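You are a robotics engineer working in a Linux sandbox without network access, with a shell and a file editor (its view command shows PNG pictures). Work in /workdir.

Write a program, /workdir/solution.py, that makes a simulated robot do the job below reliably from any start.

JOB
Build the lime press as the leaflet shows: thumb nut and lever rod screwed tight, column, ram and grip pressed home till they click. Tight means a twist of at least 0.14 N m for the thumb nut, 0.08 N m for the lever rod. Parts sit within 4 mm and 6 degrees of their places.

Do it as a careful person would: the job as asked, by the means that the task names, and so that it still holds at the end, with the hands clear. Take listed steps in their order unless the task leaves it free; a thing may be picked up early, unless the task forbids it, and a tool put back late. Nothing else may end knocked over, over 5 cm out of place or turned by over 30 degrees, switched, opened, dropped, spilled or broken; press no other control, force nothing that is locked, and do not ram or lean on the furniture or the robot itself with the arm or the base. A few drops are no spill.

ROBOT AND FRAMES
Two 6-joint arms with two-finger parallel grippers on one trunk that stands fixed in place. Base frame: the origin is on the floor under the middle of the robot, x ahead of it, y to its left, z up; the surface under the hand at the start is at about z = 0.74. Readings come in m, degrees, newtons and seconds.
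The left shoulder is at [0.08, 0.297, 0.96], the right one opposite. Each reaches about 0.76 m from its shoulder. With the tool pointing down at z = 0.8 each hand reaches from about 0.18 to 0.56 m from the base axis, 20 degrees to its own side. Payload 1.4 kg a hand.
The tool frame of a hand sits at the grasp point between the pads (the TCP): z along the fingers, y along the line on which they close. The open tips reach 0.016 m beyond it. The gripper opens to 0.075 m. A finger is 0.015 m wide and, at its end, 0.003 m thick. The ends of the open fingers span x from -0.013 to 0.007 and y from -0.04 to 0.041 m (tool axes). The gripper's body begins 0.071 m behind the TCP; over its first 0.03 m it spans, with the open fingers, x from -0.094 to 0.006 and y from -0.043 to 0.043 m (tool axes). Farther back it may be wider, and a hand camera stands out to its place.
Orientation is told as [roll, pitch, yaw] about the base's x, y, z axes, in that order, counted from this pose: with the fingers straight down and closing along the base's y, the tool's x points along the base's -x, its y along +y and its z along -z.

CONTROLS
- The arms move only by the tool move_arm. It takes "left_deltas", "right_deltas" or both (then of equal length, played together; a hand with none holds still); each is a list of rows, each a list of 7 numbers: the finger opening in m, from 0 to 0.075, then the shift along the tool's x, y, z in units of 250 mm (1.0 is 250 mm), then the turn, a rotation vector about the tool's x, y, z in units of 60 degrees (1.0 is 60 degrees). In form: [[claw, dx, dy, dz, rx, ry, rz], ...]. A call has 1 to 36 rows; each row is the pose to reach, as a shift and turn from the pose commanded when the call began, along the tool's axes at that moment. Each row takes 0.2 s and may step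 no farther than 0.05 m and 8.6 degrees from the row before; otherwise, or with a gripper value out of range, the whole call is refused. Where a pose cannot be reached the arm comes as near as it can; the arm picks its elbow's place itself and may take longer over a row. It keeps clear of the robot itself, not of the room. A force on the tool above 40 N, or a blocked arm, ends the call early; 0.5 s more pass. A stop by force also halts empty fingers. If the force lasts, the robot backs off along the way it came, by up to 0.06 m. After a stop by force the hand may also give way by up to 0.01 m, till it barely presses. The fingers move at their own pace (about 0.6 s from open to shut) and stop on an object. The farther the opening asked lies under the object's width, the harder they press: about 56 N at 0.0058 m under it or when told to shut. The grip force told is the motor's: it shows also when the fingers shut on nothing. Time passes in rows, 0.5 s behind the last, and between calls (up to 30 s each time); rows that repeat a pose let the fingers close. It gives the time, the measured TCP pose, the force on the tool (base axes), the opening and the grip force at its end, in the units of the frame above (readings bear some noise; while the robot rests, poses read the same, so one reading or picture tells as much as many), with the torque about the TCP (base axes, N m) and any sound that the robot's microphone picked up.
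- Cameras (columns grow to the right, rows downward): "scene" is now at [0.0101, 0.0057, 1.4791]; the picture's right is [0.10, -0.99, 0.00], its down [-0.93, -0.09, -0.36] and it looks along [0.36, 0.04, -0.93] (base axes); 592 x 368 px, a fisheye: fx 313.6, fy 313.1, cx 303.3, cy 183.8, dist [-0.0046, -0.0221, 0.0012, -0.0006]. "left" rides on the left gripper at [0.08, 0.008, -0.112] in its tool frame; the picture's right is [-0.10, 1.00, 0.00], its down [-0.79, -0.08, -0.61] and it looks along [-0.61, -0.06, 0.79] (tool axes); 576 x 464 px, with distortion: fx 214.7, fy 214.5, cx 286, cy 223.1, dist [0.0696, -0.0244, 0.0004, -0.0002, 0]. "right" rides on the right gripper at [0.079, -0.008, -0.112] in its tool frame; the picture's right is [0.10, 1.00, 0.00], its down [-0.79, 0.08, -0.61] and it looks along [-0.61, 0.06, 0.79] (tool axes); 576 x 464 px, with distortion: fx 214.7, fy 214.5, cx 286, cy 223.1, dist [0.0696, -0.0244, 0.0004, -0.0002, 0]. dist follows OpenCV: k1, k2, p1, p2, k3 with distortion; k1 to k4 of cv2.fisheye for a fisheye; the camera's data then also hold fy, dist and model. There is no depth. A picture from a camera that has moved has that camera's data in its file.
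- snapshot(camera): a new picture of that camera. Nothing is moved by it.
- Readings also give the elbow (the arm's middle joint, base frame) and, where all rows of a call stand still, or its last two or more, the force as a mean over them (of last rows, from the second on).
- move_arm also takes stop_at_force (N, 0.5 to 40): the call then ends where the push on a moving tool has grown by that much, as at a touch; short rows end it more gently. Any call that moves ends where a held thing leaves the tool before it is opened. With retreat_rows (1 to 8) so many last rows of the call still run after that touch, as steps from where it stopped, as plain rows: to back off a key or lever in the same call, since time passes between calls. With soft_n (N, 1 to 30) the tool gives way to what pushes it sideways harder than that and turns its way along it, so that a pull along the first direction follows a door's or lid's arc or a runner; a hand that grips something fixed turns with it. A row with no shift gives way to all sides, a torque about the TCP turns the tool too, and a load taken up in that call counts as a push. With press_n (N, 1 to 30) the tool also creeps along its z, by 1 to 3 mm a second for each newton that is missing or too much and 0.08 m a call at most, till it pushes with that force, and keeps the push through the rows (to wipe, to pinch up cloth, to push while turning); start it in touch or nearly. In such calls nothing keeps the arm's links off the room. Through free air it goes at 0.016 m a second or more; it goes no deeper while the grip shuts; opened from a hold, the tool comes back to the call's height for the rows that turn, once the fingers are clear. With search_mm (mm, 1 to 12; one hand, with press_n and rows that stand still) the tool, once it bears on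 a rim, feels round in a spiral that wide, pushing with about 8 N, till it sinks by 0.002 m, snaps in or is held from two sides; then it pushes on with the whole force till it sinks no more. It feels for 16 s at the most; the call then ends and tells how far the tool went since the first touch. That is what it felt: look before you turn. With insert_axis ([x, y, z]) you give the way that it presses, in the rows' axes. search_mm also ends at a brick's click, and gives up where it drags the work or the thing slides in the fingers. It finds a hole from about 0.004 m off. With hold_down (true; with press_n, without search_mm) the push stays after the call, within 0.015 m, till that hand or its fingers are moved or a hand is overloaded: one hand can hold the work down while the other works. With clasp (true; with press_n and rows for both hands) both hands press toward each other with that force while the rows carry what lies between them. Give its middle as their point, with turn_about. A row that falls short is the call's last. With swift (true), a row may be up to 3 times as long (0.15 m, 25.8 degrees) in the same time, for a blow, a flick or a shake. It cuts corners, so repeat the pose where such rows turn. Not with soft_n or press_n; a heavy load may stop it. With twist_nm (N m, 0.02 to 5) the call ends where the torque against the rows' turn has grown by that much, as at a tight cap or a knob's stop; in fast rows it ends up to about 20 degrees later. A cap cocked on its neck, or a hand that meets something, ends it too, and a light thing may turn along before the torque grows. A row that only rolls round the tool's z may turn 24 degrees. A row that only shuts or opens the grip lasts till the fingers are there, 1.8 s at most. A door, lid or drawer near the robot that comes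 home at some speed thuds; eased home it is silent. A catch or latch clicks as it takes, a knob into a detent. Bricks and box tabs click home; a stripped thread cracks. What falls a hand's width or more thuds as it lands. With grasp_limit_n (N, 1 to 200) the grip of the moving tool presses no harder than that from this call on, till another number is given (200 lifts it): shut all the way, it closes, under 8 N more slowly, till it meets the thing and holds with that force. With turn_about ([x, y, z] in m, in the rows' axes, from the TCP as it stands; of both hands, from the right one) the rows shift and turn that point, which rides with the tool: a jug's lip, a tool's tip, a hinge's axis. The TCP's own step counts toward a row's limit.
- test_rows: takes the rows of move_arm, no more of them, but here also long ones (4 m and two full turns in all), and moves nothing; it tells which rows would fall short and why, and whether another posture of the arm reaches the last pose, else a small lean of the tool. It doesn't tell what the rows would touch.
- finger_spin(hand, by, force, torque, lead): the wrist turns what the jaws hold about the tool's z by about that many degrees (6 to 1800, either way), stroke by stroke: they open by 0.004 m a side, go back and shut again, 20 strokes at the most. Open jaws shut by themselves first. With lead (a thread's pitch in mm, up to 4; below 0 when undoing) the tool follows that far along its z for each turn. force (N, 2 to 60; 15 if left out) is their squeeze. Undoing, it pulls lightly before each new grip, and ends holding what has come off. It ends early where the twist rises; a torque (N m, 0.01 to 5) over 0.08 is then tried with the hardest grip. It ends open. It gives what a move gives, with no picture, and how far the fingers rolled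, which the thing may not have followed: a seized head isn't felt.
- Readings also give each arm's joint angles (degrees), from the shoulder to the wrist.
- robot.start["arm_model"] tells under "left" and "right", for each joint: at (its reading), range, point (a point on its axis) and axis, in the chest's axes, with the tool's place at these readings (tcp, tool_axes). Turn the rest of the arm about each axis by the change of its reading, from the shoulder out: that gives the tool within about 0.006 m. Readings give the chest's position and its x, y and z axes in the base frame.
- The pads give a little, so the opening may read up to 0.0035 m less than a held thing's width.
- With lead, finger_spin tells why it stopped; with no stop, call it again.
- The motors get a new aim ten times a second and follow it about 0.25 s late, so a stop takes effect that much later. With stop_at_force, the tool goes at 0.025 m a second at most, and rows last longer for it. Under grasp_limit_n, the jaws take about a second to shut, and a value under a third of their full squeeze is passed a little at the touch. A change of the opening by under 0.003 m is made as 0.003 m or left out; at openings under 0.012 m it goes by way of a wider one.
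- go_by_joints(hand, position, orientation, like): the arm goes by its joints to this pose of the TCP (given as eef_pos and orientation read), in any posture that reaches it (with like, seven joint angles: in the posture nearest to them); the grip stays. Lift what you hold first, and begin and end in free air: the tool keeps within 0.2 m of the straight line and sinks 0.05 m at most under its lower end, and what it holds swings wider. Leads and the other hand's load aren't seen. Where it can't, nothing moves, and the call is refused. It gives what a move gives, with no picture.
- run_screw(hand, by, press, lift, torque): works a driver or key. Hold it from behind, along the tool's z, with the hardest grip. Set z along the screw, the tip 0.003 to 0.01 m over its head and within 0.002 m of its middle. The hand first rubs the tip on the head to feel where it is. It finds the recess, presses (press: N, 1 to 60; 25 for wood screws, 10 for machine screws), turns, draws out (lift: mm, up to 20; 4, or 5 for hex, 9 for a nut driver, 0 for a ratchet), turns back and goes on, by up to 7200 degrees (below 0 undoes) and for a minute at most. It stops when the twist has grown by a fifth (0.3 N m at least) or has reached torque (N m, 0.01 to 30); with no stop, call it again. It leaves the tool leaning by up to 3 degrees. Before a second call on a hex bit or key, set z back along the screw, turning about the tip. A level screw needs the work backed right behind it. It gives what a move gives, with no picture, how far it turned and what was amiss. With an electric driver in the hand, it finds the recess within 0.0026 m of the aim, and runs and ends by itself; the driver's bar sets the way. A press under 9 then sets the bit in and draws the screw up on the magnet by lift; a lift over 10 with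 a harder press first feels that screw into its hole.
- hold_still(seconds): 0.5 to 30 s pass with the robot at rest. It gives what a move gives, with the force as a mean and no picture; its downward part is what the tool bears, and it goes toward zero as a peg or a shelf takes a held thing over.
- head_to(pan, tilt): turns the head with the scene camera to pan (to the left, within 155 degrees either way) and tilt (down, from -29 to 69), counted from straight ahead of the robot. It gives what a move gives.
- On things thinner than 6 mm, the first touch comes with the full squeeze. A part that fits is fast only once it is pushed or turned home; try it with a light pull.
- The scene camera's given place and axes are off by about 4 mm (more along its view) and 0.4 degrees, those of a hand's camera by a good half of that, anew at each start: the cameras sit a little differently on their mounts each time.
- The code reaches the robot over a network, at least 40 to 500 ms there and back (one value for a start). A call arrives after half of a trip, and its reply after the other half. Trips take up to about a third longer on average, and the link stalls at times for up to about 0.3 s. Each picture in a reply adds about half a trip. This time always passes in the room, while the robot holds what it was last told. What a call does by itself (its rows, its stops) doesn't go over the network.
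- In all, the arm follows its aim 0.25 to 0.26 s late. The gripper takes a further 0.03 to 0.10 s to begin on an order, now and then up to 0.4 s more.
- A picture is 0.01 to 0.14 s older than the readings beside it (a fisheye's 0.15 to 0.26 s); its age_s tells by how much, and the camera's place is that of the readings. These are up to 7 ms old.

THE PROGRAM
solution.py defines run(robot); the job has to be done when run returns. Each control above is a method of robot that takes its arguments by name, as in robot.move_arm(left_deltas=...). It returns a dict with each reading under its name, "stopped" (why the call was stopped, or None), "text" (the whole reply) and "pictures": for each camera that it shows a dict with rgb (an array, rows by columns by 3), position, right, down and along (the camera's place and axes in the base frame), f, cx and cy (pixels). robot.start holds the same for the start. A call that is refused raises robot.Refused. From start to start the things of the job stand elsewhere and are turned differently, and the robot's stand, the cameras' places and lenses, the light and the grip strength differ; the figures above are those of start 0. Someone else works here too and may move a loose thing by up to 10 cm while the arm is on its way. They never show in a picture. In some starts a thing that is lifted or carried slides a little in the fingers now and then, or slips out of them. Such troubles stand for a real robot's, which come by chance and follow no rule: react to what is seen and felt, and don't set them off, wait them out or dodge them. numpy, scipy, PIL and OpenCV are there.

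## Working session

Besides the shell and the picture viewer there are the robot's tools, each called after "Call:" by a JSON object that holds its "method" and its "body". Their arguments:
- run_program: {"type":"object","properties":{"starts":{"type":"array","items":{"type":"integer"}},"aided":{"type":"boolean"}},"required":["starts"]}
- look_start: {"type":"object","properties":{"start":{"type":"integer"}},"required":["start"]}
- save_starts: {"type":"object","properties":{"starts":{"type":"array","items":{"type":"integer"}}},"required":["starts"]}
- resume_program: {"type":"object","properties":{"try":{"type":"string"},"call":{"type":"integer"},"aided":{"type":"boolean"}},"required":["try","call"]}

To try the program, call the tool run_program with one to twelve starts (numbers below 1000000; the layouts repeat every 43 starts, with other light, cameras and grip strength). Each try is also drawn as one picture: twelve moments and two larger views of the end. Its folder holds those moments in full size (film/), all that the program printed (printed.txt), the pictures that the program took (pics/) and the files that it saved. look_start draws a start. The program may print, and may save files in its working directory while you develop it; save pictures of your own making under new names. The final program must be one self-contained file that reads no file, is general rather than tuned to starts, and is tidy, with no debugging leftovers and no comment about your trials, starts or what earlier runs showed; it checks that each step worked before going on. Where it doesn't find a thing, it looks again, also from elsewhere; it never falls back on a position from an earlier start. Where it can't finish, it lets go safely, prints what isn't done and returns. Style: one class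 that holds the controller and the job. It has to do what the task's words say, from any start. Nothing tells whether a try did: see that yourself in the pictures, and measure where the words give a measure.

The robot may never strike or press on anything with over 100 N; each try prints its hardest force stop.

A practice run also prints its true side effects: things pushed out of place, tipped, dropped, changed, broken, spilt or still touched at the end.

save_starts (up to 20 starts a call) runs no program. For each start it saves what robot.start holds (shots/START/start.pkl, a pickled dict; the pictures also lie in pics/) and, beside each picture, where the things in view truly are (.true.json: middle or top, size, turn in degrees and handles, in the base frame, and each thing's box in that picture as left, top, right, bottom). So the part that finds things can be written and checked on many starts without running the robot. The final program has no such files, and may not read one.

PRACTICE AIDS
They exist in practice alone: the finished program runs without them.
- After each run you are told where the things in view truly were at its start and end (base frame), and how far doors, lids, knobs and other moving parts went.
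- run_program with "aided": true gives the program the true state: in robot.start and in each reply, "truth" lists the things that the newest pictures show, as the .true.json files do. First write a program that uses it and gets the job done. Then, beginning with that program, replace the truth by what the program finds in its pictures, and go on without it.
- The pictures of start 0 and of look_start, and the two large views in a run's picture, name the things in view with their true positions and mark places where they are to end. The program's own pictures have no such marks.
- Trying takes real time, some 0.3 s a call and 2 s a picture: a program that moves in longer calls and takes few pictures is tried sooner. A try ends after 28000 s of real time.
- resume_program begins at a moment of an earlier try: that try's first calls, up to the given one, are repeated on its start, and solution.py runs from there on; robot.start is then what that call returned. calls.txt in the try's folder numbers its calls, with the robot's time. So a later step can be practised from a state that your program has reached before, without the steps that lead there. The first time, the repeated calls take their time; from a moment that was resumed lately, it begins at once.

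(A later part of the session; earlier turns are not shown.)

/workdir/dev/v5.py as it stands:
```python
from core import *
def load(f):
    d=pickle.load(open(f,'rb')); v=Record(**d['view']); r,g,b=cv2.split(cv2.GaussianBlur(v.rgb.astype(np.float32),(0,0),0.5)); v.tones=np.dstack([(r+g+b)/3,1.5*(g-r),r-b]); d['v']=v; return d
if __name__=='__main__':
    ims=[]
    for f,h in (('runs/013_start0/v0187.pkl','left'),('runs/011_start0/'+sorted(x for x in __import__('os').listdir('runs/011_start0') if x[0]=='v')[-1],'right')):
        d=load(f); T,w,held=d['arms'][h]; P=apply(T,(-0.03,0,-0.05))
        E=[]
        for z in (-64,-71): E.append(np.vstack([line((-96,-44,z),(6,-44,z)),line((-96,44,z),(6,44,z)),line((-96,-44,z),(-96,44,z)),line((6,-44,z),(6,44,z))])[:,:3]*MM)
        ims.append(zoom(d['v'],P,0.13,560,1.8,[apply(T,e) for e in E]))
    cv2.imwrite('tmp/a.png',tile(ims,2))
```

```bash
cd /workdir && sed -n 331,670p src/e_job.py; cat src/z_run.py
```

```text
        if mate not in ("base", "column"):
            play = spread(np.array([0.4, 0.4, 0.2]), np.array([0.3, 0.3, 0.5 if PARTS[mate].symmetry else 0.01]))
            doubts[mate] = carried(play, inv(self.tool(arm)) @ self.things[mate])
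        seen = self.check_hold(arm, self.pictures(arm), doubts, touching)
        if "base" not in seen.found and sum(each.count for each in seen.fits["base"]) > 200:
            raise self.lose("base", "the base is not where it was")
        self.believe(seen.places)
        held.cov = seen.doubts[held.name]
        return seen.worth > 0.33

    def height(self, arm):
        """How far the held part is above its seat."""
        return (self.tool(arm) @ arm.held.pose)[2, 3] - self.seat(arm.held.name)[2, 3]

    def is_over_seat(self, arm):
        return norm((self.tool(arm) @ arm.held.pose - self.seat(arm.held.name))[:2, 3]) < 0.015

    def over_seat(self, arm, height):
        """The tool's pose with the held part this high above its seat."""
        return self.seat(arm.held.name) @ pose(height * UP) @ inv(arm.held.pose)

    def press(self, arm, force, rows=3):
        """Pushes down with this force, without moving aside."""
        push = self.push(arm, force, arm.q)
        arm.heading = np.clip(push / arm.friction, -1, 1) * [0, 1, 1, 0, 0, 0]
        goal = self.holding(arm, arm.q) + push + arm.heading * arm.friction
        self.send(arm, [*np.linspace(arm.aim, goal, rows + 1)[1:], goal])

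    def probe(self, arm, aside):
        """Sets the held part down at its mate's mouth."""
        entry = PARTS[arm.held.name].entry
        entering = self.solve(arm, shifted(self.over_seat(arm, entry), aside))
        hover = self.tool(arm, self.dipped(entering, -3.5 * MM))
        self.slide(arm, hover, 0.004)
        self.settle(arm, hover, (hover @ arm.held.pose)[:3, 3], 0.5 * MM)
        self.drive(arm, np.linspace(arm.q, self.dipped(arm.q, self.height(arm) - entry + 4.5 * MM), 5)[1:])

    def stir(self, arm, aside, radius, force=2.5):
        """Spirals out and back with a light push, so that a part that stands on a rim finds the opening."""
        tool = shifted(self.over_seat(arm, min(PARTS[arm.held.name].entry, self.height(arm))), aside)
        turn = np.linspace(0, 1, 28)[1:]
        reach = radius * np.minimum(0.3 + turn, 6 * (1 - turn))
        path = self.solve(arm, np.array([shifted(tool, r * np.array([np.cos(a), np.sin(a), 0]))
                                         for r, a in zip(reach, 6 * np.pi * turn)]))
        self.drive(arm, path, self.push(arm, force, arm.q))

    def sinks(self, arm):
        """Whether a light push takes the held part well into a deep mate."""
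        spec = PARTS[arm.held.name]
        if spec.entry - spec.thread < 0.012:
            return False
        if spec.entry - self.height(arm) < 4 * MM:
            self.press(arm, 3.5)
        return spec.entry - self.height(arm) > 5.5 * MM

    def has_entered(self, arm, depth):
        """Whether a look shows the held part this deep in the mouth of its mate."""
        trim = arm.trim
        self.sight_load(arm, touching=True)
        entered = PARTS[arm.held.name].entry - self.height(arm) > depth
        arm.trim = arm.trim if entered else trim
        return entered

    def enter(self, arm):
        """Feels the held part into the mouth of its mate; a shallow one that stays high is left to sink by itself."""
        spec = PARTS[arm.held.name]
        for attempt in range(7):
            aside = np.r_[self.random.normal(0, 0.4 * MM * max(0, attempt - 1), 2), 0]
            self.probe(arm, aside)
            if self.sinks(arm):
                return
            if spec.entry < 0.012 and self.has_entered(arm, 3 * MM):
                return
            self.stir(arm, aside, (3 + min(attempt, 2)) * MM)
            if self.sinks(arm) or self.has_entered(arm, 2 * MM if attempt and spec.entry < 0.012 else 3 * MM):
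                return
            self.slide(arm, self.over_seat(arm, spec.entry + 6 * MM), 0.004)
            self.sight_load(arm)
        if spec.entry > 0.012:
            raise Trouble(f"the {arm.held.name} does not find its way in")
        self.probe(arm, 0)

    def choose_turn(self, arm):
        """Of the ways in which the held part fits its seat, settles on the one that the arm now reaches best."""
        held, spec = arm.held, PARTS[arm.held.name]
        turns = [upright(0, 0, 0, a * DEG) for a in range(0, 360, 360 // spec.symmetry if spec.symmetry else 15)]
        holds = [Record(tool=inv(held.pose @ T), opening=min(OPEN, held.width + 0.02), cost=0) for T in turns]
        turn = turns[np.argmax(self.rate(arm, held.name, holds, self.seat(held.name), spec.clear + 0.025))]
        held.pose, held.taken = held.pose @ turn, held.taken @ turn

    def bring(self, arm):
        """Carries the held part over its mate and measures both."""
        spec = PARTS[arm.held.name]
        self.choose_turn(arm)
        self.travel(arm, self.over_seat(arm, spec.clear + 0.025))
        for _ in range(3):
            self.watch(self.other(arm), apply(self.seat(arm.held.name), (spec.clear + 0.015) * UP))
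            if self.sight_load(arm):
                break
        else:
            raise Trouble(f"the {arm.held.name} does not show in the hand as it should")
        self.slide(arm, self.over_seat(arm, spec.clear + 0.009), 0.005, learn=True)
        self.sight_load(arm)
        if spec.clear > spec.entry:
            self.slide(arm, self.over_seat(arm, spec.entry + 0.006), 0.005)

    def lower(self, arm):
        """Slides the entered part down to its seat, its catch or its thread, easing it where it sticks."""
        spec, force = PARTS[arm.held.name], 1.5
        rest = spec.catch + spec.thread
        for _ in range(16):
            height = self.height(arm)
            if height < rest + (1.5 if force < 5 else 4) * MM:
                return
            if force > 7:
                self.sight_load(arm, touching=True)
                self.slide(arm, self.over_seat(arm, max(rest, self.height(arm)) + 2 * MM), 0.004)
                self.stir(arm, 0, 2.5 * MM, 3.5)
                force = 3
                continue
            goal = max(rest, height - (0.012 if spec.entry - height < 0.025 else 0.03))
            self.slide(arm, self.over_seat(arm, goal), 0.006, push=self.push(arm, force, arm.q))
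            force += 0.6 * max(0, self.height(arm) - goal) / MM
        if rest or self.height(arm) > 0.02:
            raise Trouble(f"the {arm.held.name} does not slide down")

    def centre(self, arm):
        """Brings a lowered part that has much play in its mate onto the axis of the press."""
        place = self.things["base"] @ PARTS[arm.held.name].seat @ pose(2 * MM * UP)
        for _ in range(4):
            self.slide(arm, place @ inv(arm.held.pose), 0.004)
            self.settle(arm, place @ inv(arm.held.pose), place[:3, 3])
            self.sight_load(arm)
            if norm((self.tool(arm) @ arm.held.pose - place)[:2, 3]) < MM:
                return

    def click(self, arm):
        """Presses the held part home, harder each time, till it snaps in."""
        self.set_fingers(arm, 0.0, grasp_limit_n=200)
        for force in (9, 14, 19, 24, 30):
            if self.snapped:
                break
            self.press(arm, force)
        self.press(arm, 0)
        if not self.snapped:
            raise Trouble(f"the {arm.held.name} does not click")

    # -------------------------------------------------------------- screwing

    def swung(self, arm, angles, height):
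        """Joint angles with the held part over its seat, turned about its axis by each of these angles."""
        seat = self.seat(arm.held.name)
        return self.solve(arm, np.array([seat @ upright(0, 0, height, a) @ inv(arm.held.pose) for a in angles]))

    def swing_room(self, arm):
        """How far the hand can turn with the part to either side."""
        angles = np.arange(-70, 71, 5) * DEG
        q = self.swung(arm, angles, 0.002)
        good = leeway(q) > 8 * DEG
        good[good] = self.clearance(arm, q[good], arm.held.width + 0.014, without=["column", "gear head"]) > 0.006
        middle = len(angles) // 2
        below, above = np.argmin(np.r_[good[middle - 1::-1], False]), np.argmin(np.r_[good[middle + 1:], False])
        return angles[middle - below], angles[middle + above]

    def turn_of(self, arm):
        return yaw_of(inv(self.seat(arm.held.name)) @ self.tool(arm) @ arm.held.pose)

    def swing(self, arm, goal, force=0):
        """Turns the hand about the part's axis; gives the twist that it feels against tightening."""
        start, height = self.turn_of(arm), max(0, self.unscrewed[arm.held.name])
        path = self.swung(arm, np.linspace(start, goal, 2 + int(abs(goal - start) / (6 * DEG)))[1:], height)
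        self.drive(arm, path, np.array([self.push(arm, force, q) for q in path]))
        return self.reply[arm.side + "_moment"][2]

    def regrip(self, arm, angle, squeeze):
        """Lets go of a screw, turns back and takes it anew."""
        self.set_fingers(arm, arm.held.width + 0.014)
        self.swing(arm, angle)
        goal = self.tool(arm, self.swung(arm, [angle], max(0, self.unscrewed[arm.held.name]))[0])
        if norm(self.tool(arm)[:3, 3] - goal[:3, 3]) > 2 * MM:
            bias = arm.bias.copy()
            self.settle(arm, goal, within=1.2 * MM)
            arm.bias = bias
        self.set_fingers(arm, 0.0, grasp_limit_n=squeeze)
        if abs(self.width(arm) - arm.held.width) > 3.5 * MM:
            raise Trouble(f"the fingers lost the {arm.held.name}")

    def wind(self, arm, goal):
        """Turns the gripped screw on, with a light push till its thread has taken; gives the twist felt."""
        name, start = arm.held.name, self.turn_of(arm)
        felt = self.swing(arm, goal, 1.5 * (PARTS[name].thread - self.unscrewed[name] < LEAD * np.pi))
        self.unscrewed[name] -= LEAD * (start - self.turn_of(arm))
        return felt

    def screw(self, arm):
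        """Runs the entered part down its thread stroke by stroke, near the end in small steps, till it is tight."""
        name, spec = arm.held.name, PARTS[arm.held.name]
        low, high = self.swing_room(arm)
        idle, felt = [IDLE_TWIST] * 3, [0] * 25
        self.unscrewed[name] = max(self.unscrewed[name], 0)
        while self.unscrewed[name] > -6 * np.pi * LEAD:
            rising, strokes_end = felt[-1] > 0.07, self.unscrewed[name] / LEAD - (high - low)
            if self.turn_of(arm) < low + 3 * DEG:
                self.regrip(arm, high, 200 if rising or strokes_end < 70 * DEG else 25)
            step = 3 * DEG if rising else 8 * DEG if strokes_end < 50 * DEG else np.pi
            felt.append(self.wind(arm, max(low, self.turn_of(arm) - step)) - np.median(idle))
            if not rising and felt[-1] < 0.07:
                idle.append(felt[-1] + np.median(idle))
            if min(felt[-2:]) > 2.5 * spec.tight or np.percentile(felt[-25:], 10) > spec.tight:
                return
        raise Trouble(f"the {name} does not get tight")

    # -------------------------------------------------------------- building

    def is_seated(self, arm, name):
        """Measures a part that was let go on the press and tells whether it sits in its place."""
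        spec, form, seat = PARTS[name], SHAPES[name], self.things["base"] @ PARTS[name].seat
        doubt = spread(np.array([1.5, 1.5, 2.5]), np.array([3.5, 3.5, 1 if spec.symmetry else 0.01]))
        for attempt in range(3):
            for watcher in (arm, self.other(arm)) if attempt else ():
                self.watch(watcher, apply(seat, form.middle))
            views, tries = self.pictures(arm), []
            for self.things[name] in (seat, self.things[name]):
                tries.append(self.measure(views, seat, {name: doubt}))
            seen = max(tries, key=lambda seen: sum(each.share for each in seen.fits[name]))
            off = apply(seen.places[name], form.skin) - apply(seat, form.skin)
            centred = norm(off.mean(0)[:2]) < (2.4 if name == "dome" else 5) * MM
            if name in seen.found and centred and abs(off[:, 2].max()) < 3.5 * MM:
                self.believe({**seen.places, name: self.within_play(name, seen.places[name])})
                return True
        self.things[name] = shifted(seat, np.maximum(off.mean(0), (-1, -1, 0)))
        return False

    def install(self, name):
        """Brings a part into its seat, makes it fast if it clicks or screws, and lets go."""
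        spec = PARTS[name]
        if "base" in self.lost:
            self.search("base")
        arm = next((arm for arm in self.arms.values() if arm.held), None) or self.fetch(name)
        if not arm.held.entered:
            self.bring(arm)
            self.enter(arm)
            arm.held.entered = True
        self.lower(arm)
        if name == "dome":
            self.centre(arm)
        if spec.catch:
            self.click(arm)
        if spec.thread:
            self.screw(arm)
        self.release(arm, self.tool(arm) @ arm.held.pose, 0.05)
        if not self.is_seated(arm, name):
            if not (spec.catch or spec.thread):
                raise Trouble(f"the {name} does not sit in its place")
            self.things[name] = self.seat(name)
        self.built[name], self.snapped = inv(self.things["base"]) @ self.things[name], False

    def check_grip(self, arm):
        """Shuts the fingers on what they should hold; opens them if that is gone, or if they hold nothing."""
        held = arm.held
        if held:
            self.set_fingers(arm, 0.0, grasp_limit_n=PARTS[held.name].squeeze)
        if held and self.width(arm) < min(held.width / 2, 7 * MM):
            self.things[held.name] = self.dropped_in(held.name) if self.is_over_seat(arm) else held.source
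            arm.held = None
            if not held.entered:
                self.lost.add(held.name)
        if not arm.held and not arm.opening:
            self.set_fingers(arm, min(OPEN, (held.width if held else self.width(arm)) + 0.02))

    def recover(self, arm):
        """Brings an arm into a safe state after trouble; after the second with one hold, it gives that hold up."""
        self.mishaps.append((arm.side, self.tool(arm)))
        self.check_grip(arm)
        held = arm.held
        if held:
            held.troubles += 1
        if held and held.entered:
            with contextlib.suppress(Trouble):
                self.sight_load(arm, touching=True)
            spec, height = PARTS[held.name], self.height(arm)
            if "base" in self.lost or held.troubles > 1 and height < spec.catch + spec.thread + 4 * MM:
                self.release(arm, self.dropped_in(held.name))
            elif held.troubles > 2 and height < spec.entry - 8 * MM:
                self.release(arm, self.tool(arm) @ held.pose)
            elif held.troubles > 1:
                self.slide(arm, self.over_seat(arm, spec.clear + 0.02), 0.006)
                held.entered = False
            return
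        if self.clearance(arm, arm.q[None], load=self.load(arm))[0] < 0.012 or self.strain(arm) > TOUCH:
            self.back_off(arm, 0.045)
        if held and held.troubles > 1 and held.racked is None:
            self.put_back(arm)
            self.lost.add(held.name)

    def persist(self, step, *arguments):
        """Tries a step several times, putting things in order after each failure."""
        for tries_left in range(7, -1, -1):
            try:
                return step(*arguments)
            except Exception as trouble:
                if not tries_left:
                    raise
                print("Trouble:", trouble)
                for arm in self.arms.values():
                        self.recover(arm)

    def leave(self, arm):
        """Lets go of what the hand still holds, where it cannot fall, and clears the way."""
        self.check_grip(arm)
        if arm.held and arm.held.entered:
            self.release(arm, self.tool(arm) @ arm.held.pose)
        elif arm.held:
            self.put_back(arm)
        self.park(arm)

    def build(self):
        """Does the whole job, or tells what is left of it."""
        try:
            self.survey()
            for name in PARTS:
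                if name not in self.racked:
                    self.persist(self.fetch, name, True)
            for name in PARTS:
                self.persist(self.install, name)
        except Exception as trouble:
            print(f"Giving up, because {trouble}. Not fitted:", ", ".join(n for n in PARTS if n not in self.built))
        for arm in self.arms.values():
                self.persist(self.leave, arm)


def run(robot):
    PressBuilder(robot).build()
```

```bash
cd /workdir && cat src/c_vision.py; cat dev/r30.py
```

```text
# ------------------------------------------------------------------ pictures

def project(view, points):
    """Pixels of points given in the camera's frame."""
    depth = np.maximum(points[..., 2], 1e-3)
    x, y, d = points[..., 0] / depth, points[..., 1] / depth, view.dist
    r2 = x * x + y * y + 1e-18
    if view.fisheye:
        t = np.arctan(np.sqrt(r2))
        scale = t * np.polyval([*d[::-1], 1], t * t) / np.sqrt(r2)
        u, v = x * scale, y * scale
    else:
        r2 = np.minimum(r2, 3.2)
        scale = 1 + r2 * (d[0] + r2 * (d[1] + r2 * d[4]))
        u = x * scale + 2 * d[2] * x * y + d[3] * (r2 + 2 * x * x)
        v = y * scale + d[2] * (r2 + 2 * y * y) + 2 * d[3] * x * y
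    return np.stack([u, v], -1) * view.focal + view.centre


def make_view(picture):
    rgb = np.ascontiguousarray(picture["rgb"][..., :3])
    red, green, blue = cv2.split(cv2.GaussianBlur(rgb.astype(np.float32), (0, 0), 0.5))
    axes = Rotation.from_matrix(np.array([picture["right"], picture["down"], picture["along"]]).T)
    return Record(rgb=rgb, tones=np.dstack([(red + green + blue) / 3, 1.5 * (green - red), red - blue]),
                  focal=np.array([picture["f"], picture["fy"]]), centre=np.array([picture["cx"], picture["cy"]]),
                  dist=picture["dist"], fisheye=picture["model"] == "fisheye",
                  pose=pose(picture["position"], axes.as_matrix()),
                  free=cv2.copyMakeBorder(np.ones((rgb.shape[0] - 8, rgb.shape[1] - 8), np.uint8), 4, 4, 4, 4, 0))


def block_out(view, points, grow=2):
    """Marks what a convex body, given by its corners in the world, covers in the picture."""
    points = apply(inv(view.pose), points)
    steps = np.linspace(0, 1, 4)[:, None, None, None]
    points = (points[:, None] * steps + points[None] * (1 - steps)).reshape(-1, 3)
    points = points[points[:, 2] > 0.3 * norm(points)]
    if len(points) > 2:
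        hull = cv2.convexHull(project(view, points).round().astype(np.int32))
        cv2.fillConvexPoly(view.free, hull, 0)
        cv2.polylines(view.free, [hull], True, 0, 2 * grow)


def block_out_hand(view, tool, opening):
    for finger in finger_slices(opening):
        for k in range(len(finger) - 1):
            block_out(view, apply(tool, finger[k:k + 2].reshape(-1, 3)))
    for ends in HAND_BOXES:
        block_out(view, apply(tool, list(itertools.product(*ends.T))))


def is_free(view, points):
    """Whether points in the camera's frame show in the picture, with no hand before them."""
    u, v = project(view, points).round().astype(int).T
    rows, columns = view.free.shape
    return (points[:, 2] > 0.02) & (view.free[np.clip(v, 0, rows - 1), np.clip(u, 0, columns - 1)] > 0)


def visible_edges(view, bodies, others=()):
    """World rows of point and direction on the edges of (shape, pose) bodies that the view should show."""
    eye, found = view.pose[:3, 3], []
    for form, T in bodies:
        edges = contours(form, apply(inv(T), eye))
        edges = np.hstack([apply(T, edges[:, :3]), edges[:, 3:] @ T[:3, :3].T])
        edges = edges[is_free(view, apply(inv(view.pose), edges[:, :3]))]
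        for other, place in (*bodies, *others):
            if other is not form:
                back = inv(place)
                edges = edges[~hidden(other.solids, apply(back, edges[:, :3]), apply(back, eye))]
        found.append(edges)
    return np.vstack(found)


def edge_profiles(view, edges, frame, reach):
    """For each edge point: the contrast at offsets across it, and its pixels of travel per twist of frame."""
    to_camera = inv(view.pose)
    points = apply(to_camera, edges[:, :3])
    pixels = project(view, points)
    slope = np.stack([project(view, points + 1e-5 * axis) - pixels for axis in to_camera[:3, :3].T], -1) / 1e-5
    along = (slope @ edges[:, 3:, None])[..., 0]
    along /= norm(along)[:, None] + 1e-9
    across = along[:, ::-1] * [1, -1]
    pull = (across[:, None] @ slope)[:, 0]
    travel = np.hstack([pull @ frame[:3, :3], np.cross(edges[:, :3] - frame[:3, 3], pull) @ frame[:3, :3]])
    offsets = np.arange(-2 * reach - 1, 2 * reach + 2) / 2
    tones = 0
    for step in (-1, 0, 1):
        at = (pixels[:, None] + across[:, None] * offsets[:, None] + along[:, None] * step).astype(np.float32)
        tones = tones + cv2.remap(view.tones, at, None, cv2.INTER_CUBIC, borderMode=cv2.BORDER_REPLICATE) / 3
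    light = uniform_filter1d(tones[..., 0], 9, axis=1)[:, 1:-1] + 20
    return offsets[1:-1], norm(tones[:, 2:] - tones[:, :-2]) / light, travel


def search_twist(offsets, contrast, travel, cov):
    """The twist that lays most edge points on contrast, found by narrowing down random trials."""
    random = np.random.default_rng(0)
    strength, rows = contrast / (contrast + 0.05), np.arange(len(travel))
    mean, root, rarity = np.zeros(6), np.linalg.cholesky(cov), np.linalg.inv(cov)
    for blur in offsets[-1] * np.array([0.3, 0.2, 0.14, 0.1, 0.07, 0.05, 0.03]) + 0.4:
        smooth = gaussian_filter1d(maximum_filter1d(strength, int(blur) + 1, axis=1), blur, axis=1)
        trials = mean + random.standard_normal((1500, 6)) @ root.T
        at = np.clip((2 * (trials @ travel.T - offsets[0]) + 0.5).astype(int), 0, len(offsets) - 1)
        score = smooth[rows, at].mean(1) - 0.002 * (trials @ rarity * trials).sum(1)
        best = trials[np.argsort(-score)[:70]]
        mean, root = best.mean(0), np.linalg.cholesky(1.5 * np.cov(best.T) + 1e-6 * cov)
    return mean


def fit(view, bodies, frame, cov, others=()):
    """Lays the edges of (shape, pose) bodies on the picture's, moving them together by a twist of frame.

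    cov is what is believed of that twist beforehand. The result holds the twist, the information that
    the picture gives about it, the share of the edges that was found (in all, and of those that lie
    across the first body's axis), and how many were looked for.
    """
    step, rarity = np.zeros(6), np.linalg.inv(cov)
    result = Record(step=step, info=np.zeros((6, 6)), share=0.0, across=0.0, count=0)
    reach, searches = 24, 0
    for window in (0, 0, 3, 2, 2):
        moved = frame @ twist(step)
        edges = visible_edges(view, [(form, moved @ inv(frame) @ T) for form, T in bodies], others)
        if len(edges) < 12:
            return result
        edges = edges[::1 + len(edges) // 500]
        offsets, contrast, travel = edge_profiles(view, edges, moved, window or reach)
        if not window:
            left = cov * (0.1 if searches else 1)
            doubt = np.sqrt(np.percentile((travel @ left * travel).sum(1), 90))
            if doubt > 0.8:
                keep = np.abs(offsets) <= 3 * doubt + 2
                step = step + search_twist(offsets[keep], contrast[:, keep], travel, left)
            reach, searches = int(min(24, doubt + 4)), searches + 1
            continue
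        before, here, after = contrast[:, :-2], contrast[:, 1:-1], contrast[:, 2:]
        peaks = here * (here >= before) * (here > after) * np.exp(-(offsets[1:-1] / window) ** 2)
        k, rows = peaks.argmax(1), np.arange(len(edges))
        a, b, c = before[rows, k], here[rows, k], after[rows, k]
        gap = offsets[1:-1][k] + 0.5 * np.clip(0.5 * (a - c) / (a - 2 * b + c - 1e-9), -0.5, 0.5)
        trust = (peaks[rows, k] > 0) * (b > 0.015) * b / (b + 0.04)
        change = np.zeros(6)
        for _ in range(6):
            weight = trust / (1 + ((gap - travel @ change) / (0.25 * window)) ** 2)
            scaled = travel.T * weight / 0.4 ** 2 / max(3, len(edges) / 40)
            info = scaled @ travel
            change = np.linalg.solve(info + rarity, scaled @ gap - rarity @ step)
        step = step + change
    across = np.average(weight, weights=np.abs(travel[:, :3] @ frame[:3, :3].T @ bodies[0][1][:3, 2]))
    return Record(step=step, info=info, share=weight.mean(), across=across, count=len(edges))


def range_doubt(view, form, T, frame, error):
    """One picture judges distance by size, so a small error of a shape puts it far off along the ray."""
    ray = frame[:3, :3].T @ (apply(T, form.middle) - view.pose[:3, 3]) * error / np.sort(form.size)[1]
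    return block_diag(np.outer(ray, ray), np.zeros((3, 3))) + spread(0.15, 0.02)


# ------------------------------------------------------------------ the table from above

CELL = 0.002
AREA = np.array([(0.1, -0.62), (0.95, 0.72)])


def from_above(view, height):
    """The picture laid on a level plane over the table (rows along x, columns along y), and what of it shows."""
    x, y = np.meshgrid(*(np.arange(a, b, CELL) for a, b in AREA.T), indexing="ij")
    at = project(view, apply(inv(view.pose), np.dstack([x, y, np.full_like(x, TABLE + height)]))).astype(np.float32)
    return (cv2.remap(view.rgb, at, None, cv2.INTER_LINEAR).astype(np.float32),
            cv2.remap(view.free, at, None, cv2.INTER_NEAREST) > 0)


def is_green(rgb):
    return rgb[..., 1] > 1.17 * np.maximum(rgb[..., 0], rgb[..., 2]) + 2


def blobs(mask):
    """The table positions of the cells of each connected patch."""
    count, labels = cv2.connectedComponents(mask.astype(np.uint8))
    return [np.argwhere(labels == k) * CELL + AREA[0] for k in range(1, count)]


def find_base(view):
    """The base is the one large green plate; gives its pose, or None."""
    rgb, shown = from_above(view, 0.018)
    green = cv2.morphologyEx((is_green(rgb) & shown).astype(np.uint8), cv2.MORPH_CLOSE, np.ones((7, 7)))
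    best = Record(share=0.3, pose=None)
    for cells in blobs(cv2.morphologyEx(green, cv2.MORPH_OPEN, np.ones((25, 25)))):
        if not 0.015 < len(cells) * CELL ** 2 < 0.028:
            continue
        long_side = np.linalg.eigh(np.cov(cells.T))[1][:, 1]
        for sense in (1, -1):
            T = upright(*cells.mean(0), TABLE, np.arctan2(sense * long_side[1], sense * long_side[0]))
            seen = fit(view, [(SHAPES["base"], T)], T, spread(np.array([5, 5, 0.01]), np.array([0.01, 0.01, 4])))
            if seen.share > best.share:
                best = Record(share=seen.share, pose=level(T @ twist(seen.step)))
    return best.pose


# ------------------------------------------------------------------ finding loose things

BENCH = np.array([(-0.245, -0.4), (0.53, 0.48)])
LEAN = 28 * DEG


def pixels_of(view, points):
    return project(view, apply(inv(view.pose), points))


def bench_grid(base, step):
    """Points on the part of the table that belongs to this job."""
    x, y = np.meshgrid(*(np.linspace(a, b, int((b - a) / step)) for a, b in BENCH.T))
    return apply(base, np.dstack([x, y, 0 * x]))


def materials(view, base):
    """Masks of what each pixel shows, judged by its tone against the table's wood."""
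    tone = np.log(cv2.GaussianBlur(view.rgb.astype(np.float32), (0, 0), 0.6) + 4)
    points = bench_grid(base, 0.01).reshape(-1, 3)
    u, v = pixels_of(view, points[is_free(view, apply(inv(view.pose), points))]).round().astype(int).T
    red, green, blue = np.moveaxis(tone - np.median(tone[v, u], 0), -1, 0)
    light, painted = (red + green + blue) / 3, 2 * green - red - blue > 0.25
    apart = cv2.dilate(painted.astype(np.uint8), np.ones((3, 3))) == 0
    return {"green": painted, "brown": (green - red < -0.08) & (light < -0.2), "black": (light < -0.7) & apart,
            "steel": ((blue - red > 0.14) | (light < -0.7)) & apart}


def shown_depth(T, material):
    """How far down from their tops solids show their material: the sides of upright steel mirror the table."""
    return 0.005 if material == "steel" and abs(T[2, 2]) > 0.99 else np.inf


def silhouette(view, form, T, material=None):
    """What a shape covers in the picture, or what of it shows this material."""
    mask = np.zeros_like(view.free)
    for points in (apply(T, hull) for hull in form.hulls):
        points[:, 2] = np.maximum(points[:, 2], points[:, 2].max() - shown_depth(T, material))
        points = apply(inv(view.pose), points)
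        if points[:, 2].min() > 0.02:
            cv2.fillConvexPoly(mask, cv2.convexHull((8 * project(view, points)).astype(np.int32)), 1, 8, 3)
    return mask


def find_leaflet(view, base):
    """The pose of the leaflet, from the border between its paper and the table; None if there is none."""
    masks = materials(view, base)
    paper = cv2.blur((masks["steel"] | masks["green"]).astype(np.float32), (3, 3))
    inside = [(0, y, 0.008) for y in np.linspace(-0.2, 0.2, 15)]
    inside += [(0, y, z) for y in (-0.204, 0.204) for z in np.linspace(0.02, 0.12, 5)]
    outside = np.array(inside) + ([(0, 0, -0.016)] * 15 + [(0, -0.014, 0)] * 5 + [(0, 0.014, 0)] * 5)
    places = np.array([(x, y, 0) for x in np.arange(0.1, 0.32, 0.004) for y in np.arange(-0.15, 0.3, 0.005)])
    best = Record(score=0.5, pose=None)
    for yaw in np.arange(-20, 21, 2) * DEG:
        T = base @ upright(0, 0, 0, yaw) @ pose(rot=rotation((0, LEAN, 0)))
        at = pixels_of(view, apply(T, np.vstack([inside, outside])) + places[:, None]).astype(np.float32)
        scores = cv2.remap(paper, at, None, cv2.INTER_LINEAR) @ np.repeat([1, -1], len(inside)) / len(inside)
        if scores.max() > best.score:
            best = Record(score=scores.max(), pose=shifted(T, places[scores.argmax()]))
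    return best.pose


def plane_point(view, pixel, height):
    """Where the ray through a pixel meets a level plane."""
    xy = (np.asarray(pixel) - view.centre) / view.focal
    for _ in range(12):
        xy += (pixel - project(view, np.r_[xy, 1])) / view.focal
    ray = view.pose[:3, :3] @ np.r_[xy, 1]
    return view.pose[:3, 3] + ray * (height - view.pose[2, 3]) / ray[2]


def open_table(view, base, bodies):
    """The pixels that show the bare table or something unknown on it."""
    grid, mask = bench_grid(base, 0.02), np.zeros_like(view.free)
    border = np.vstack([grid[0], grid[:, -1], grid[-1, ::-1], grid[::-1, 0]])
    cv2.fillPoly(mask, [pixels_of(view, border).round().astype(np.int32)], 1)
    for form, T in bodies:
        mask[cv2.dilate(silhouette(view, form, T), np.ones((5, 5))) > 0] = 0
    return mask & view.free


def patches(mask, least=14):
    """The larger connected patches of a mask, with small gaps and all holes filled."""
    mask = binary_fill_holes(cv2.morphologyEx(mask.astype(np.uint8), cv2.MORPH_CLOSE, np.ones((3, 3))))
    count, labels, stats, _ = cv2.connectedComponentsWithStats(
        cv2.morphologyEx(mask.astype(np.uint8), cv2.MORPH_OPEN, np.ones((2, 2))))
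    return [labels == k for k in range(1, count) if stats[k, cv2.CC_STAT_AREA] >= least]


def overlay(view, patch, shown, form, rest, material):
    """Slides a shape in a resting pose over a patch; gives the best overlap and the pose at it."""
    middle = np.argwhere(patch).mean(0)[::-1]
    height = max(apply(rest, form.middle)[2], apply(rest, form.skin)[:, 2].max() - shown_depth(rest, material))
    mask = silhouette(view, form, shifted(rest, plane_point(view, middle, height) * (1, 1, 0)), material)
    if not mask.any():
        return -1, rest
    u, v, w, h = cv2.boundingRect(mask)
    reach = max(w, h) // 2
    windows = (np.pad(image, reach)[v:v + h + 2 * reach, u:u + w + 2 * reach] for image in (patch, shown))
    common, seen = (cv2.matchTemplate(window.astype(np.float32), mask[v:v + h, u:u + w].astype(np.float32),
                                      cv2.TM_CCORR) for window in windows)
    scores = common / (patch.sum() + np.maximum(0.85 * np.maximum(seen, 0.3 * mask.sum()) - common, 0))
    best = np.argwhere(scores > scores.max() - 0.01).mean(0)[::-1] - reach
    return scores.max(), shifted(rest, plane_point(view, middle + best, height) * (1, 1, 0))


def coverage(traces, form, T, material):
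    """How well a shape overlaps the patches that it touches, over several (view, open table, patches)."""
    common = union = 0
    for view, shown, found in traces:
        whole = silhouette(view, form, T, material)
        seen = (whole & shown) > 0
        touched = [patch for patch in found if patch[seen].any()]
        both = sum(patch[seen].sum() for patch in touched)
        expected = 0.85 * max(seen.sum(), 0.3 * (whole & view.free).sum())
        common += both
        union += sum(patch.sum() for patch in touched) + max(expected - both, 0)
    return common / max(union, 1)
"""end-for-end discrimination in sight_part"""
from off import *
import re
for run in sorted(glob.glob('runs/03[0-5]*')):
    for m in re.finditer(r'part (\d+) (rod|ram) .*P[0-9/]* [a-z0-9/]* P',open(run+'/log.txt').read()):
        d=case(f'{run}/v{int(m.group(1)):04d}.pkl'); s=d['s']; name=m.group(2); T=s.things[name]; frame=pose(apply(T,SHAPES[name].middle)); out=[]
        doubts={name:s.resting_doubt(name,T,4)+spread(np.array([0,0,1.5]),0.3)}
        for turn in (0,180):
            s.note(name,nudged(T,frame,np.r_[np.zeros(5),turn*DEG])); r=s.measure([d['v']],frame,doubts); f=r.fits[name][0]; P=r.places[name]
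            out.append('az %4.0f sh %.2f ac %.2f e%2.0f'%(np.arctan2(P[1,2],P[0,2])/DEG,f.share,f.across,norm(err(d,name,P))))
        print(run[5:],m.group(1),name,d['truth'][name]['yaw'],' | '.join(out))
```

```bash
cd /workdir && cat src/a_geo.py; cat dev/devbot.py; cat dev/x13.py; cat dev/x14.py
```

```text
"""Builds the lime press with two soft arms, guided by the head and hand cameras.

Poses are 4 x 4 matrices in metres; shapes are written in millimetres. A part's
origin is the middle of its underside, and its x points from the cup to the column.
"""
import contextlib
import functools
import itertools
import re
from types import SimpleNamespace as Record

import cv2
import numpy as np
from scipy.linalg import block_diag
from scipy.ndimage import binary_fill_holes, gaussian_filter1d, maximum_filter1d, uniform_filter1d
from scipy.spatial import ConvexHull, cKDTree
from scipy.spatial.transform import Rotation

MM = 0.001
DEG = np.pi / 180
TABLE = 0.74
UP = np.array([0.0, 0.0, 1.0])
HANDS = ("left", "right")


# ------------------------------------------------------------------ poses

def rotation(v):
    """Matrix of a rotation vector."""
    return cv2.Rodrigues(np.array(v, float))[0]


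def pose(xyz=(0, 0, 0), rot=None):
    T = np.eye(4)
    T[:3, 3] = xyz
    if rot is not None:
        T[:3, :3] = rot
    return T


def upright(x, y, z, yaw=0.0):
    return pose((x, y, z), rotation((0, 0, yaw)))


def twist(v):
    return pose(v[:3], rotation(v[3:]))


def untwist(T):
    return np.r_[T[:3, 3], Rotation.from_matrix(T[:3, :3]).as_rotvec()]


def inv(T):
    return pose(-T[:3, :3].T @ T[:3, 3], T[:3, :3].T)


def apply(T, points):
    return np.asarray(points) @ T[:3, :3].T + T[:3, 3]


def shifted(T, step):
    return pose(T[:3, 3] + step, T[:3, :3])


def adjoint(T):
    """Carries a twist from the frame of T into the frame that T is given in."""
    R = T[:3, :3]
    return np.block([[R, np.cross(T[:3, 3], R.T).T], [np.zeros((3, 3)), R]])


def yaw_of(T):
    return np.arctan2(T[1, 0] - T[0, 1], T[0, 0] + T[1, 1])


def tilt_of(T):
    return np.arccos(np.clip(T[2, 2], -1, 1))


def level(T):
    return upright(*T[:3, 3], yaw_of(T))


def wrap(angle, period=2 * np.pi):
    return (angle + period / 2) % period - period / 2


def norm(v):
    return np.linalg.norm(v, axis=-1)


def spread(mm, deg):
    """Covariance of a twist from its standard deviations."""
    return np.diag(np.r_[np.ones(3) * mm * MM, np.ones(3) * deg * DEG] ** 2)


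def carried(cov, T):
    """A covariance of twists of the frame T, in the frame that T is given in."""
    return adjoint(T) @ cov @ adjoint(T).T


def nudged(T, frame, step):
    """A pose moved along with a twist of another frame."""
    return twist(untwist(frame @ twist(step) @ inv(frame) @ T))


def tool_pose(point, azimuth, pitch):
    """The tool at a point, leaning by pitch from straight down toward azimuth."""
    return pose(point, rotation((0, 0, azimuth)) @ rotation((0, np.pi - pitch, 0)))


# ------------------------------------------------------------------ the arm

AXES = (2, 1, 1, 1, 0, 2)
LINKS = np.array([(20, 0, 0), (0, 0, 264), (-60, 0, 245), (0, 0, 74), (0, 0, 0), (44, 0, 166.3)]) * MM
LOW = np.array([-145, -88, 2, -88, -88, -118]) * DEG
HIGH = np.array([145, 118, 175, 88, 88, 118]) * DEG
STIFFNESS = np.array([80.0, 80, 80, 10, 10, 10])
MASSES = np.array([0.0, 1.2, 1.0, 0.5, 0.4, 0.6])


def chain(q):
    """Frames of the six joints and of the tool, seen from the shoulder; q may hold many postures."""
    q = np.asarray(q)
    frames = np.zeros(q.shape[:-1] + (7, 4, 4))
    T = np.eye(4)
    for j, axis in enumerate(AXES):
        a, b = (axis + 1) % 3, (axis + 2) % 3
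        turn = np.zeros(q.shape[:-1] + (4, 4)) + np.eye(4)
        turn[..., a, a] = turn[..., b, b] = np.cos(q[..., j])
        turn[..., b, a] = np.sin(q[..., j])
        turn[..., a, b] = -turn[..., b, a]
        frames[..., j, :, :] = T = T @ turn
        T = T @ pose(LINKS[j])
    frames[..., 6, :, :] = T
    return frames


def joint_axes(frames):
    return np.stack([frames[..., j, :3, axis] for j, axis in enumerate(AXES)], -2)


def jacobian(q):
    frames = chain(q)
    axes = joint_axes(frames)
    return np.vstack([np.cross(axes, frames[6, :3, 3] - frames[:6, :3, 3]).T, axes.T])


def weight_torque(q):
    """What the arm's own weight does to each joint."""
    frames = chain(q)
    points = frames[..., :3, 3]
    middles = (points[..., :6, :] + points[..., 1:, :]) / 2
    beyond = np.triu(np.ones((6, 6))) * MASSES
    lever = beyond @ middles - beyond.sum(1)[:, None] * points[..., :6, :]
    return (np.cross(lever, -9.81 * UP) * joint_axes(frames)).sum(-1)


def posture(T):
    """Joint angles (elbow up) for tool poses seen from the shoulder; NaN where out of reach."""
    R = T[..., :3, :3]
    wrist = T[..., :3, 3] - R @ LINKS[5]
    swing = np.arctan2(wrist[..., 1], wrist[..., 0])
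    c, s = np.cos(swing)[..., None], np.sin(swing)[..., None]
    out, across = c * R[..., 0, :] + s * R[..., 1, :], c * R[..., 1, :] - s * R[..., 0, :]
    lean = np.pi + np.arctan2(-out[..., 2], -R[..., 2, 2])
    x = norm(wrist[..., :2]) - LINKS[0, 0] - LINKS[3, 2] * np.sin(lean)
    z = wrist[..., 2] - LINKS[3, 2] * np.cos(lean)
    upper, fore = norm(LINKS[1]), norm(LINKS[2])
    cosine = (x * x + z * z - upper ** 2 - fore ** 2) / (2 * upper * fore)
    bend = np.arccos(np.where(np.abs(cosine) <= 1, cosine, np.nan))
    shoulder = np.arctan2(x, z) - np.arctan2(fore * np.sin(bend), upper + fore * np.cos(bend))
    elbow = bend - np.arctan2(LINKS[2, 0], LINKS[2, 2])
    return np.stack([swing, shoulder, elbow, lean - shoulder - elbow,
                     -np.arcsin(np.clip(across[..., 2], -1, 1)), np.arctan2(across[..., 0], across[..., 1])], -1)


def leeway(q):
    """Angle left to the nearest joint end, a stretched elbow or a wrist over the shoulder."""
    room = np.minimum(q - LOW, HIGH - q).min(-1)
    wrist = norm(chain(np.nan_to_num(q))[..., 5, :2, 3])
    return np.nan_to_num(np.minimum(np.minimum(room, q[..., 2] - 24 * DEG), (wrist - 0.07) * 5), nan=-1)


# ================= development layer
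import pickle, base64, time, traceback, sys
np.set_printoptions(precision=2, suppress=True, linewidth=200)
TRUE = {'press base': 'base', 'square column': 'column', 'juice cup': 'cup', 'ring arm': 'ring arm', 'funnel': 'funnel', 'strainer cone': 'strainer',
        'pressing dome': 'dome', 'spacer sleeve': 'sleeve', 'gear head': 'gear head', 'thumb nut': 'nut', 'ram': 'ram', 'lever rod': 'rod', 'lever grip': 'grip', 'parts holder': 'holder', 'leaflet': 'leaflet'}
MID = {'ring arm': (-46, 0), 'gear head': (-36, -11)}
U = np.array([1e3, 1e3, 1e3, 57.3, 57.3, 57.3])
def true_pose(t):
    n = TRUE[t['name']]; yaw = (t['yaw'] + (0 if n == 'holder' else 90)) * DEG
    if n == 'grip' and t['foot_top_z'][1] - t['foot_top_z'][0] < 0.04:
        return pose(t['centre'], rotation((0, 0, yaw)) @ rotation((0, np.pi / 2, 0))) @ pose((0, 0, -0.027))
    return upright(*t['centre'][:2], t['foot_top_z'][0], yaw) @ pose((*(-np.array(MID.get(n, (0, 0))) * MM), 0))
class Spy:
    def __init__(s, robot): s.r = robot; s.start = robot.start; s.Refused = robot.Refused; s.n = 0; s.truth = {}; s.note(robot.start); s.trace = []
    def note(s, r):
        for t in r.get('truth') or []:
            if t['name'] in TRUE and not (t['name'] in ('parts holder', 'leaflet') and t['centre'][1] > 0.33): s.truth[TRUE[t['name']]] = dict(t, n=s.n)
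    def __getattr__(s, k):
        def call(**kw):
            r = getattr(s.r, k)(**kw); s.n += 1; s.note(r)
            extra = [l for l in r['text'].split('\n') if not l.startswith(('left', 'right', 'chest', 'head', 'time', 'stops so'))] if k != 'snapshot' else []
            if 'out of reach' in r['text']: extra = [l for l in r['text'].split('\n') if 'reach' in l]
            if extra: log('   >>', s.n, extra)
            return r
        return call
TRACE = []
LOG = open('log.txt', 'w')
def log(*a): print(*a, file=LOG, flush=True)
class Dev(PressBuilder):
    keep = True
    def __init__(s, robot):
        super().__init__(Spy(robot))
    def look(s, arm):
        v = super().look(arm)
        if s.keep: s.dump(v, arm.side)
        return v
    def overview(s, pan=0):
        v = super().overview(pan); s.dump(v, 'scene'); return v
    def dump(s, v, side):
        pickle.dump(dict(view={k: x for k, x in vars(v).items() if k not in ('tones', 'arm')}, side=side, state={k: x for k, x in vars(s).items() if k not in ('robot', 'reply', 'trace')}, why=sys._getframe(3).f_code.co_name + ' ' + sys._getframe(2).f_code.co_name, widths={k: x for k, x in s.reply.items() if 'width' in k}, things=dict(s.things), truth={k: t for k, t in s.robot.truth.items() if t['n'] == s.robot.n},
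                         arms={h: (s.tool(a), s.width(a), a.held and dict(vars(a.held))) for h, a in s.arms.items()}), open(f'v{s.robot.n:04d}.pkl', 'wb'))
    def fit_things(s, view, names, frame, cov, places=None):
        r = super().fit_things(view, names, frame, cov, places); s.fits = getattr(s, 'fits', []) + ['%s%.0f/%d' % (names[0][:2] if names[0] != 'base' else 'P', r.share * 100, r.count)]; return r
    def send(s, arm, aims, **options):
        q0 = arm.q
        try: return super().send(arm, aims, **options)
        finally: TRACE.append(dict(n=s.robot.n, side=arm.side, who=sys._getframe(2).f_code.co_name, q0=q0, aim=arm.aim, q=arm.q, heading=arm.heading, bias=arm.bias.copy(), friction=arm.friction, F=s.reply[arm.side + '_contact_force'], M=s.reply[arm.side + '_moment'], w=s.width(arm), grip=s.reply[arm.side + '_gripper_force'], held=arm.held and (arm.held.name, arm.held.pose), tool=s.tool(arm)))
    def check_hold(s, arm, views, doubts, touching=False):
        before = arm.held.pose; r = super().check_hold(arm, views, doubts, touching); s.flush(); n = arm.held.name; t = s.robot.truth.get(n)
        s.fits = ['%s%.0f/%d' % (k[:2], f.share * 100, f.count) for k, fs in r.fits.items() for f in fs] + ['worth %.2f' % r.worth]
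        off = apply(inv(s.things['base']) @ r.places[n], SHAPES[n].middle) - apply(inv(s.true_base()), t['centre']) if t and t['n'] >= s.robot.n - 1 else np.zeros(3)
        if r.slid or norm(off) > 0.005 or r.worth < 0.36: log('   HOLD', s.robot.n, len(views), n, 'slid' if r.slid else 'same', short(untwist(r.pose @ inv(before)) * U), 'error', short(off * 1e3), t and t['tilt'], ' '.join(s.fits))
        return r
    def flush(s):
        f, s.fits = getattr(s, 'fits', []), []
        return ' '.join(f[-10:])
    def save(s, tag):
        pickle.dump(TRACE, open('trace.pkl', 'wb')); state = {k: v for k, v in vars(s).items() if k not in ('robot', 'reply')}
        pickle.dump(state, open(f"state_{tag.replace(' ', '')}_{s.robot.n}.pkl", 'wb')); log('== state', tag, s.robot.n, 't', s.reply.get('time_s'))
    @classmethod
    def resumed(cls, robot, blob, n):
        s = cls.__new__(cls); vars(s).update(pickle.loads(base64.b64decode(blob))); s.robot = Spy(robot); s.robot.n = n; s.reply = robot.start
        if 'left_eef_pos' not in s.reply: s.take_reply(s.robot.hold_still(seconds=0.5))
        return s
    def true_base(s):
        b = s.bench; return upright(round(b[0, 3] / 0.05 + 0.1) * 0.05 - 0.005, round((b[1, 3] - 0.03) / 0.05) * 0.05 + 0.03, TABLE)
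    def error(s, n):
        t = s.robot.truth.get(n)
        if t is None or n not in s.things: return None
        return short((apply(inv(s.things['base']) @ s.things[n], SHAPES[n].middle) - apply(inv(s.true_base()), t['centre'])) * 1e3) + ('' if t['n'] >= s.robot.n - 1 else 'old')
    def survey(s):
        if 'base' in s.things: return
        super().survey(); s.flush(); log('survey', {n: s.error(n) for n in LOOSE}, 'leaflet' in s.things); s.save('survey')
    def sight_load(s, arm, touching=False):
        s.flush(); r = super().sight_load(arm, touching); log('   load', s.robot.n, 'touch' * touching, 'est', s.where(arm), 'true', s.true_off(arm.held.name), s.flush()); return r
    def where(s, arm): return short(untwist(inv(s.things['base'] @ PARTS[arm.held.name].seat) @ s.tool(arm) @ arm.held.pose) * U)
    def true_off(s, n):
        t = s.robot.truth.get(n)
        if t is None or t['n'] < s.robot.n - 1: return None
        return '%s yaw %d tilt %d' % (short((inv(s.true_base() @ PARTS[n].seat) @ np.r_[t['centre'], 1])[:3] * 1e3 - (*MID.get(n, (0, 0)), SHAPES[n].size[2] * 500)), t['yaw'] + 90, t['tilt'])
    def confirm(s, name, T, views):
        r = super().confirm(name, T, views); s.fits = getattr(s, 'fits', []) + ['%s~%.2f' % (name, r.share)]; return r
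    def sight_part(s, arm, name):
        before = s.error(name); s.flush()
        try: super().sight_part(arm, name)
        finally: log('   part', s.robot.n, name, 'error', before, '->', s.error(name), s.flush())
    def search(s, name):
        log('   search', name, s.robot.n, s.error(name)); s.save('search'); super().search(name); log('   found', s.error(name), 'tilt %.0f' % (tilt_of(s.things[name]) / DEG), 'true tilt', s.robot.truth.get(name, {}).get('tilt'), s.flush())
    def tell(s, arm, tag, pic=False):
        log('  ', tag, s.robot.n, s.where(arm), 'F', s.reply[arm.side + '_contact_force'], 'w', s.width(arm), *((s.look(s.other(arm)) and s.true_off(arm.held.name),) if pic else ()))
    def plan(s, name, early=False):
        t = time.process_time(); p = super().plan(name, early)
        if p and np.isfinite(p.score) and not np.allclose(p.take.tool, p.take.square): log('   SKEW', short(untwist(inv(p.take.square) @ p.take.tool) * U))
        if p and np.isfinite(p.score): log('---', name, 'early' * early, p.arm.side, p.take.kind, 'score %.1f' % p.score, 'stop', None if p.stop is None else short(np.r_[p.stop.pose[:2, 3] * 1e3, tilt_of(p.stop.pose) / DEG, tilt_of(p.stop.rest) / DEG]), 'cpu %.1f' % (time.process_time() - t), 't', s.reply.get('time_s'))
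        return p
    def probe(s, arm, aside):
        super().probe(arm, aside); s.tell(arm, 'probe')
    def sinks(s, arm):
        r = super().sinks(arm)
        return r
    def stir(s, arm, *a, **k):
        super().stir(arm, *a, **k); s.tell(arm, 'stir')
    def lower(s, arm):
        s.save(arm.held.name + 'in'); super().lower(arm); s.tell(arm, 'lowered')
    def centre(s, arm):
        super().centre(arm); s.tell(arm, 'centred')
    def wind(s, arm, goal):
        m = super().wind(arm, goal)
        log('   swing %.0f h %.2f' % (goal / DEG, s.unscrewed[arm.held.name] * 1e3), s.where(arm), 'M %.2f' % m, s.reply[arm.side + '_contact_force'], 'w', s.width(arm), s.true_off(arm.held.name))
        return m
    def screw(s, arm):
        super().screw(arm); log('   swing tight'); log('   tight', s.robot.n, '%.2f' % (s.unscrewed[arm.held.name] * 1e3), s.reply[arm.side + '_moment'][2])
    def put_down(s, arm, *a):
        n = arm.held.name; super().put_down(arm, *a); log('   put down', s.robot.n, n)
    def press(s, arm, force, rows=3):
        r = super().press(arm, force, rows); s.tell(arm, 'press %g' % force); return r
    def is_seated(s, arm, name):
        s.flush(); r = super().is_seated(arm, name)
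        log('   seated', name, r, short(untwist(inv(s.things['base'] @ PARTS[name].seat) @ s.things[name]) * U), 'true', s.true_off(name), s.flush()); return r
    def recover(s, arm):
        if arm.side == 'left': log('!!! trouble', s.robot.n, sys.exc_info()[1]); s.save('trouble')
        if arm.side == 'left' and not isinstance(sys.exc_info()[1], (Trouble, s.robot.Refused)): log(traceback.format_exc()); print('CRASH')
        super().recover(arm)
    def install(s, name):
        if name in s.built: return
        super().install(name); s.save(name)
def short(v): return '[' + ' '.join('%.1f' % x for x in v) + ']'
def begin(robot):
    return Dev.resumed(robot, BLOB, CALL) if BLOB else Dev(robot)
def run(robot):
    s = begin(robot)
    try: s.build()
    except Exception: log(traceback.format_exc()); print('CRASH')
    print('built', len(s.built)); s.save('end'); s.overview(); log('END', s.reply['time_s'], {n: s.true_off(n) for n in PARTS})
class Dropper(Dev):
    def send(s, arm, aims, **options):
        who = [sys._getframe(k).f_code.co_name for k in (2, 3)]
        mode = s.drops.get(arm.held.name) if arm.held and not arm.opening else None
        if mode == 'lift' and who[1] == 'raise_load' or mode == 'carry' and who[0] == 'travel' and len(aims) > 6:
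            n = arm.held.name; del s.drops[n]
            k = max(2, int(len(aims) * (s.dice.uniform(0.5, 0.9) if mode == 'lift' else s.dice.uniform(0.1, 0.45))))
            super().send(arm, aims[:k]); arm.opening = min(OPEN, arm.held.width + 0.012)
            super().send(arm, (aims[k:] + aims[-1:] * 3)[:3]); arm.opening = 0.0
            s.take_reply(s.robot.hold_still(seconds=1.0))
            raise Trouble(f'INJECTED {mode} {n} z {((s.tool(arm) @ arm.held.pose)[2, 3] - TABLE) * 1e3:.0f}')
        return super().send(arm, aims, **options)
import io
def run(robot):
    s = Dropper(robot); s.dice = np.random.default_rng(int(robot.start['pictures']['scene']['rgb'].sum()))
    s.drops = {n: 'lift' if s.dice.random() < 0.65 else 'carry' for n in PARTS if s.dice.random() < 0.42}; plan = dict(s.drops)
    out = io.StringIO()
    with contextlib.redirect_stdout(out):
        try: s.build()
        except Exception: log(traceback.format_exc()); print('CRASH')
        for n in list(s.drops):
            try:
                log('#### fetch only', n); arm = s.persist(s.fetch, n) if s.drops.update({n: 'lift'}) is None else None
                log('#### fetched', n); s.put_back(arm)
            except Trouble as e: log('#### failed', n, e); print('Failed fetch', n, e)
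            except Exception: log(traceback.format_exc()); print('CRASH')
    log(out.getvalue()); print(plan); print('\n'.join(l[:150] for l in out.getvalue().split('\n') if l.startswith(('Giv', 'CRA', 'Fail'))))
    print('built', len(s.built), 'troubles', out.getvalue().count('Trouble')); s.save('end'); s.overview(); log('END', s.reply['time_s'], {n: s.true_off(n) for n in PARTS})
```

```bash
cd /workdir && export OMP_NUM_THREADS=1 OPENBLAS_NUM_THREADS=1; cat dev/off.py; sed 's/(rod|ram)/(grip)/; s/03\[0-5\]/03[2-5]/' dev/r30.py > dev/r31.py; cd dev && timeout 500 python3 r31.py 2>&1 | tail -70
```

```text
"""offline access to logged views with the state at their time"""
from v5 import *
import copy, collections, os
exec(open('/workdir/dev/devbot.py').read().replace("open('log.txt', 'w')","open('/dev/null','w')"))
def upgrade(s):
    s.handled=getattr(s,'handled',set())
    if hasattr(s,'lost'): return
    s.lost=set(); s.bench=s.things.get('base'); s.racked={n:IN_HOLDER[n] for n in s.racked}; s.built={n:inv(s.bench)@s.things[n] for n in s.built}
    for a in s.arms.values():
        if getattr(a,'held',None): a.held.taken=a.held.pose
def case(f):
    d=load(f); s=PressBuilder.__new__(PressBuilder); vars(s).update(d['state']); s.reply=d['widths']; d['s']=s; upgrade(s); d['f']=f[5:-4]
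    if d['side']!='scene': d['v'].arm=s.arms[d['side']]
    return d
def cases(pattern,why=''):
    for f in sorted(glob.glob(f'runs/{pattern}/v*.pkl')):
        d=pickle.load(open(f,'rb'))
        if why in d.get('why',''): yield case(f)
def true_base(s):
    b=s.things['base']; return upright(round(b[0,3]/0.05+0.1)*0.05-0.005,round((b[1,3]-0.03)/0.05)*0.05+0.03,TABLE)
def err(d,n,T=None):
    s=d['s']; t=d['truth'].get(n)
    if t is None: return None
    T=s.places()[n] if T is None else T
    return (apply(inv(s.things['base'])@T,SHAPES[n].middle)-apply(inv(true_base(s)),t['centre']))*1e3
def state(run,tag):
    s=PressBuilder.__new__(PressBuilder); vars(s).update(pickle.load(open(sorted(glob.glob(f'runs/{run}/state_{tag}*.pkl'))[0],'rb'))); s.reply={'left_gripper_width':.075,'right_gripper_width':.075}; upgrade(s); return s
```

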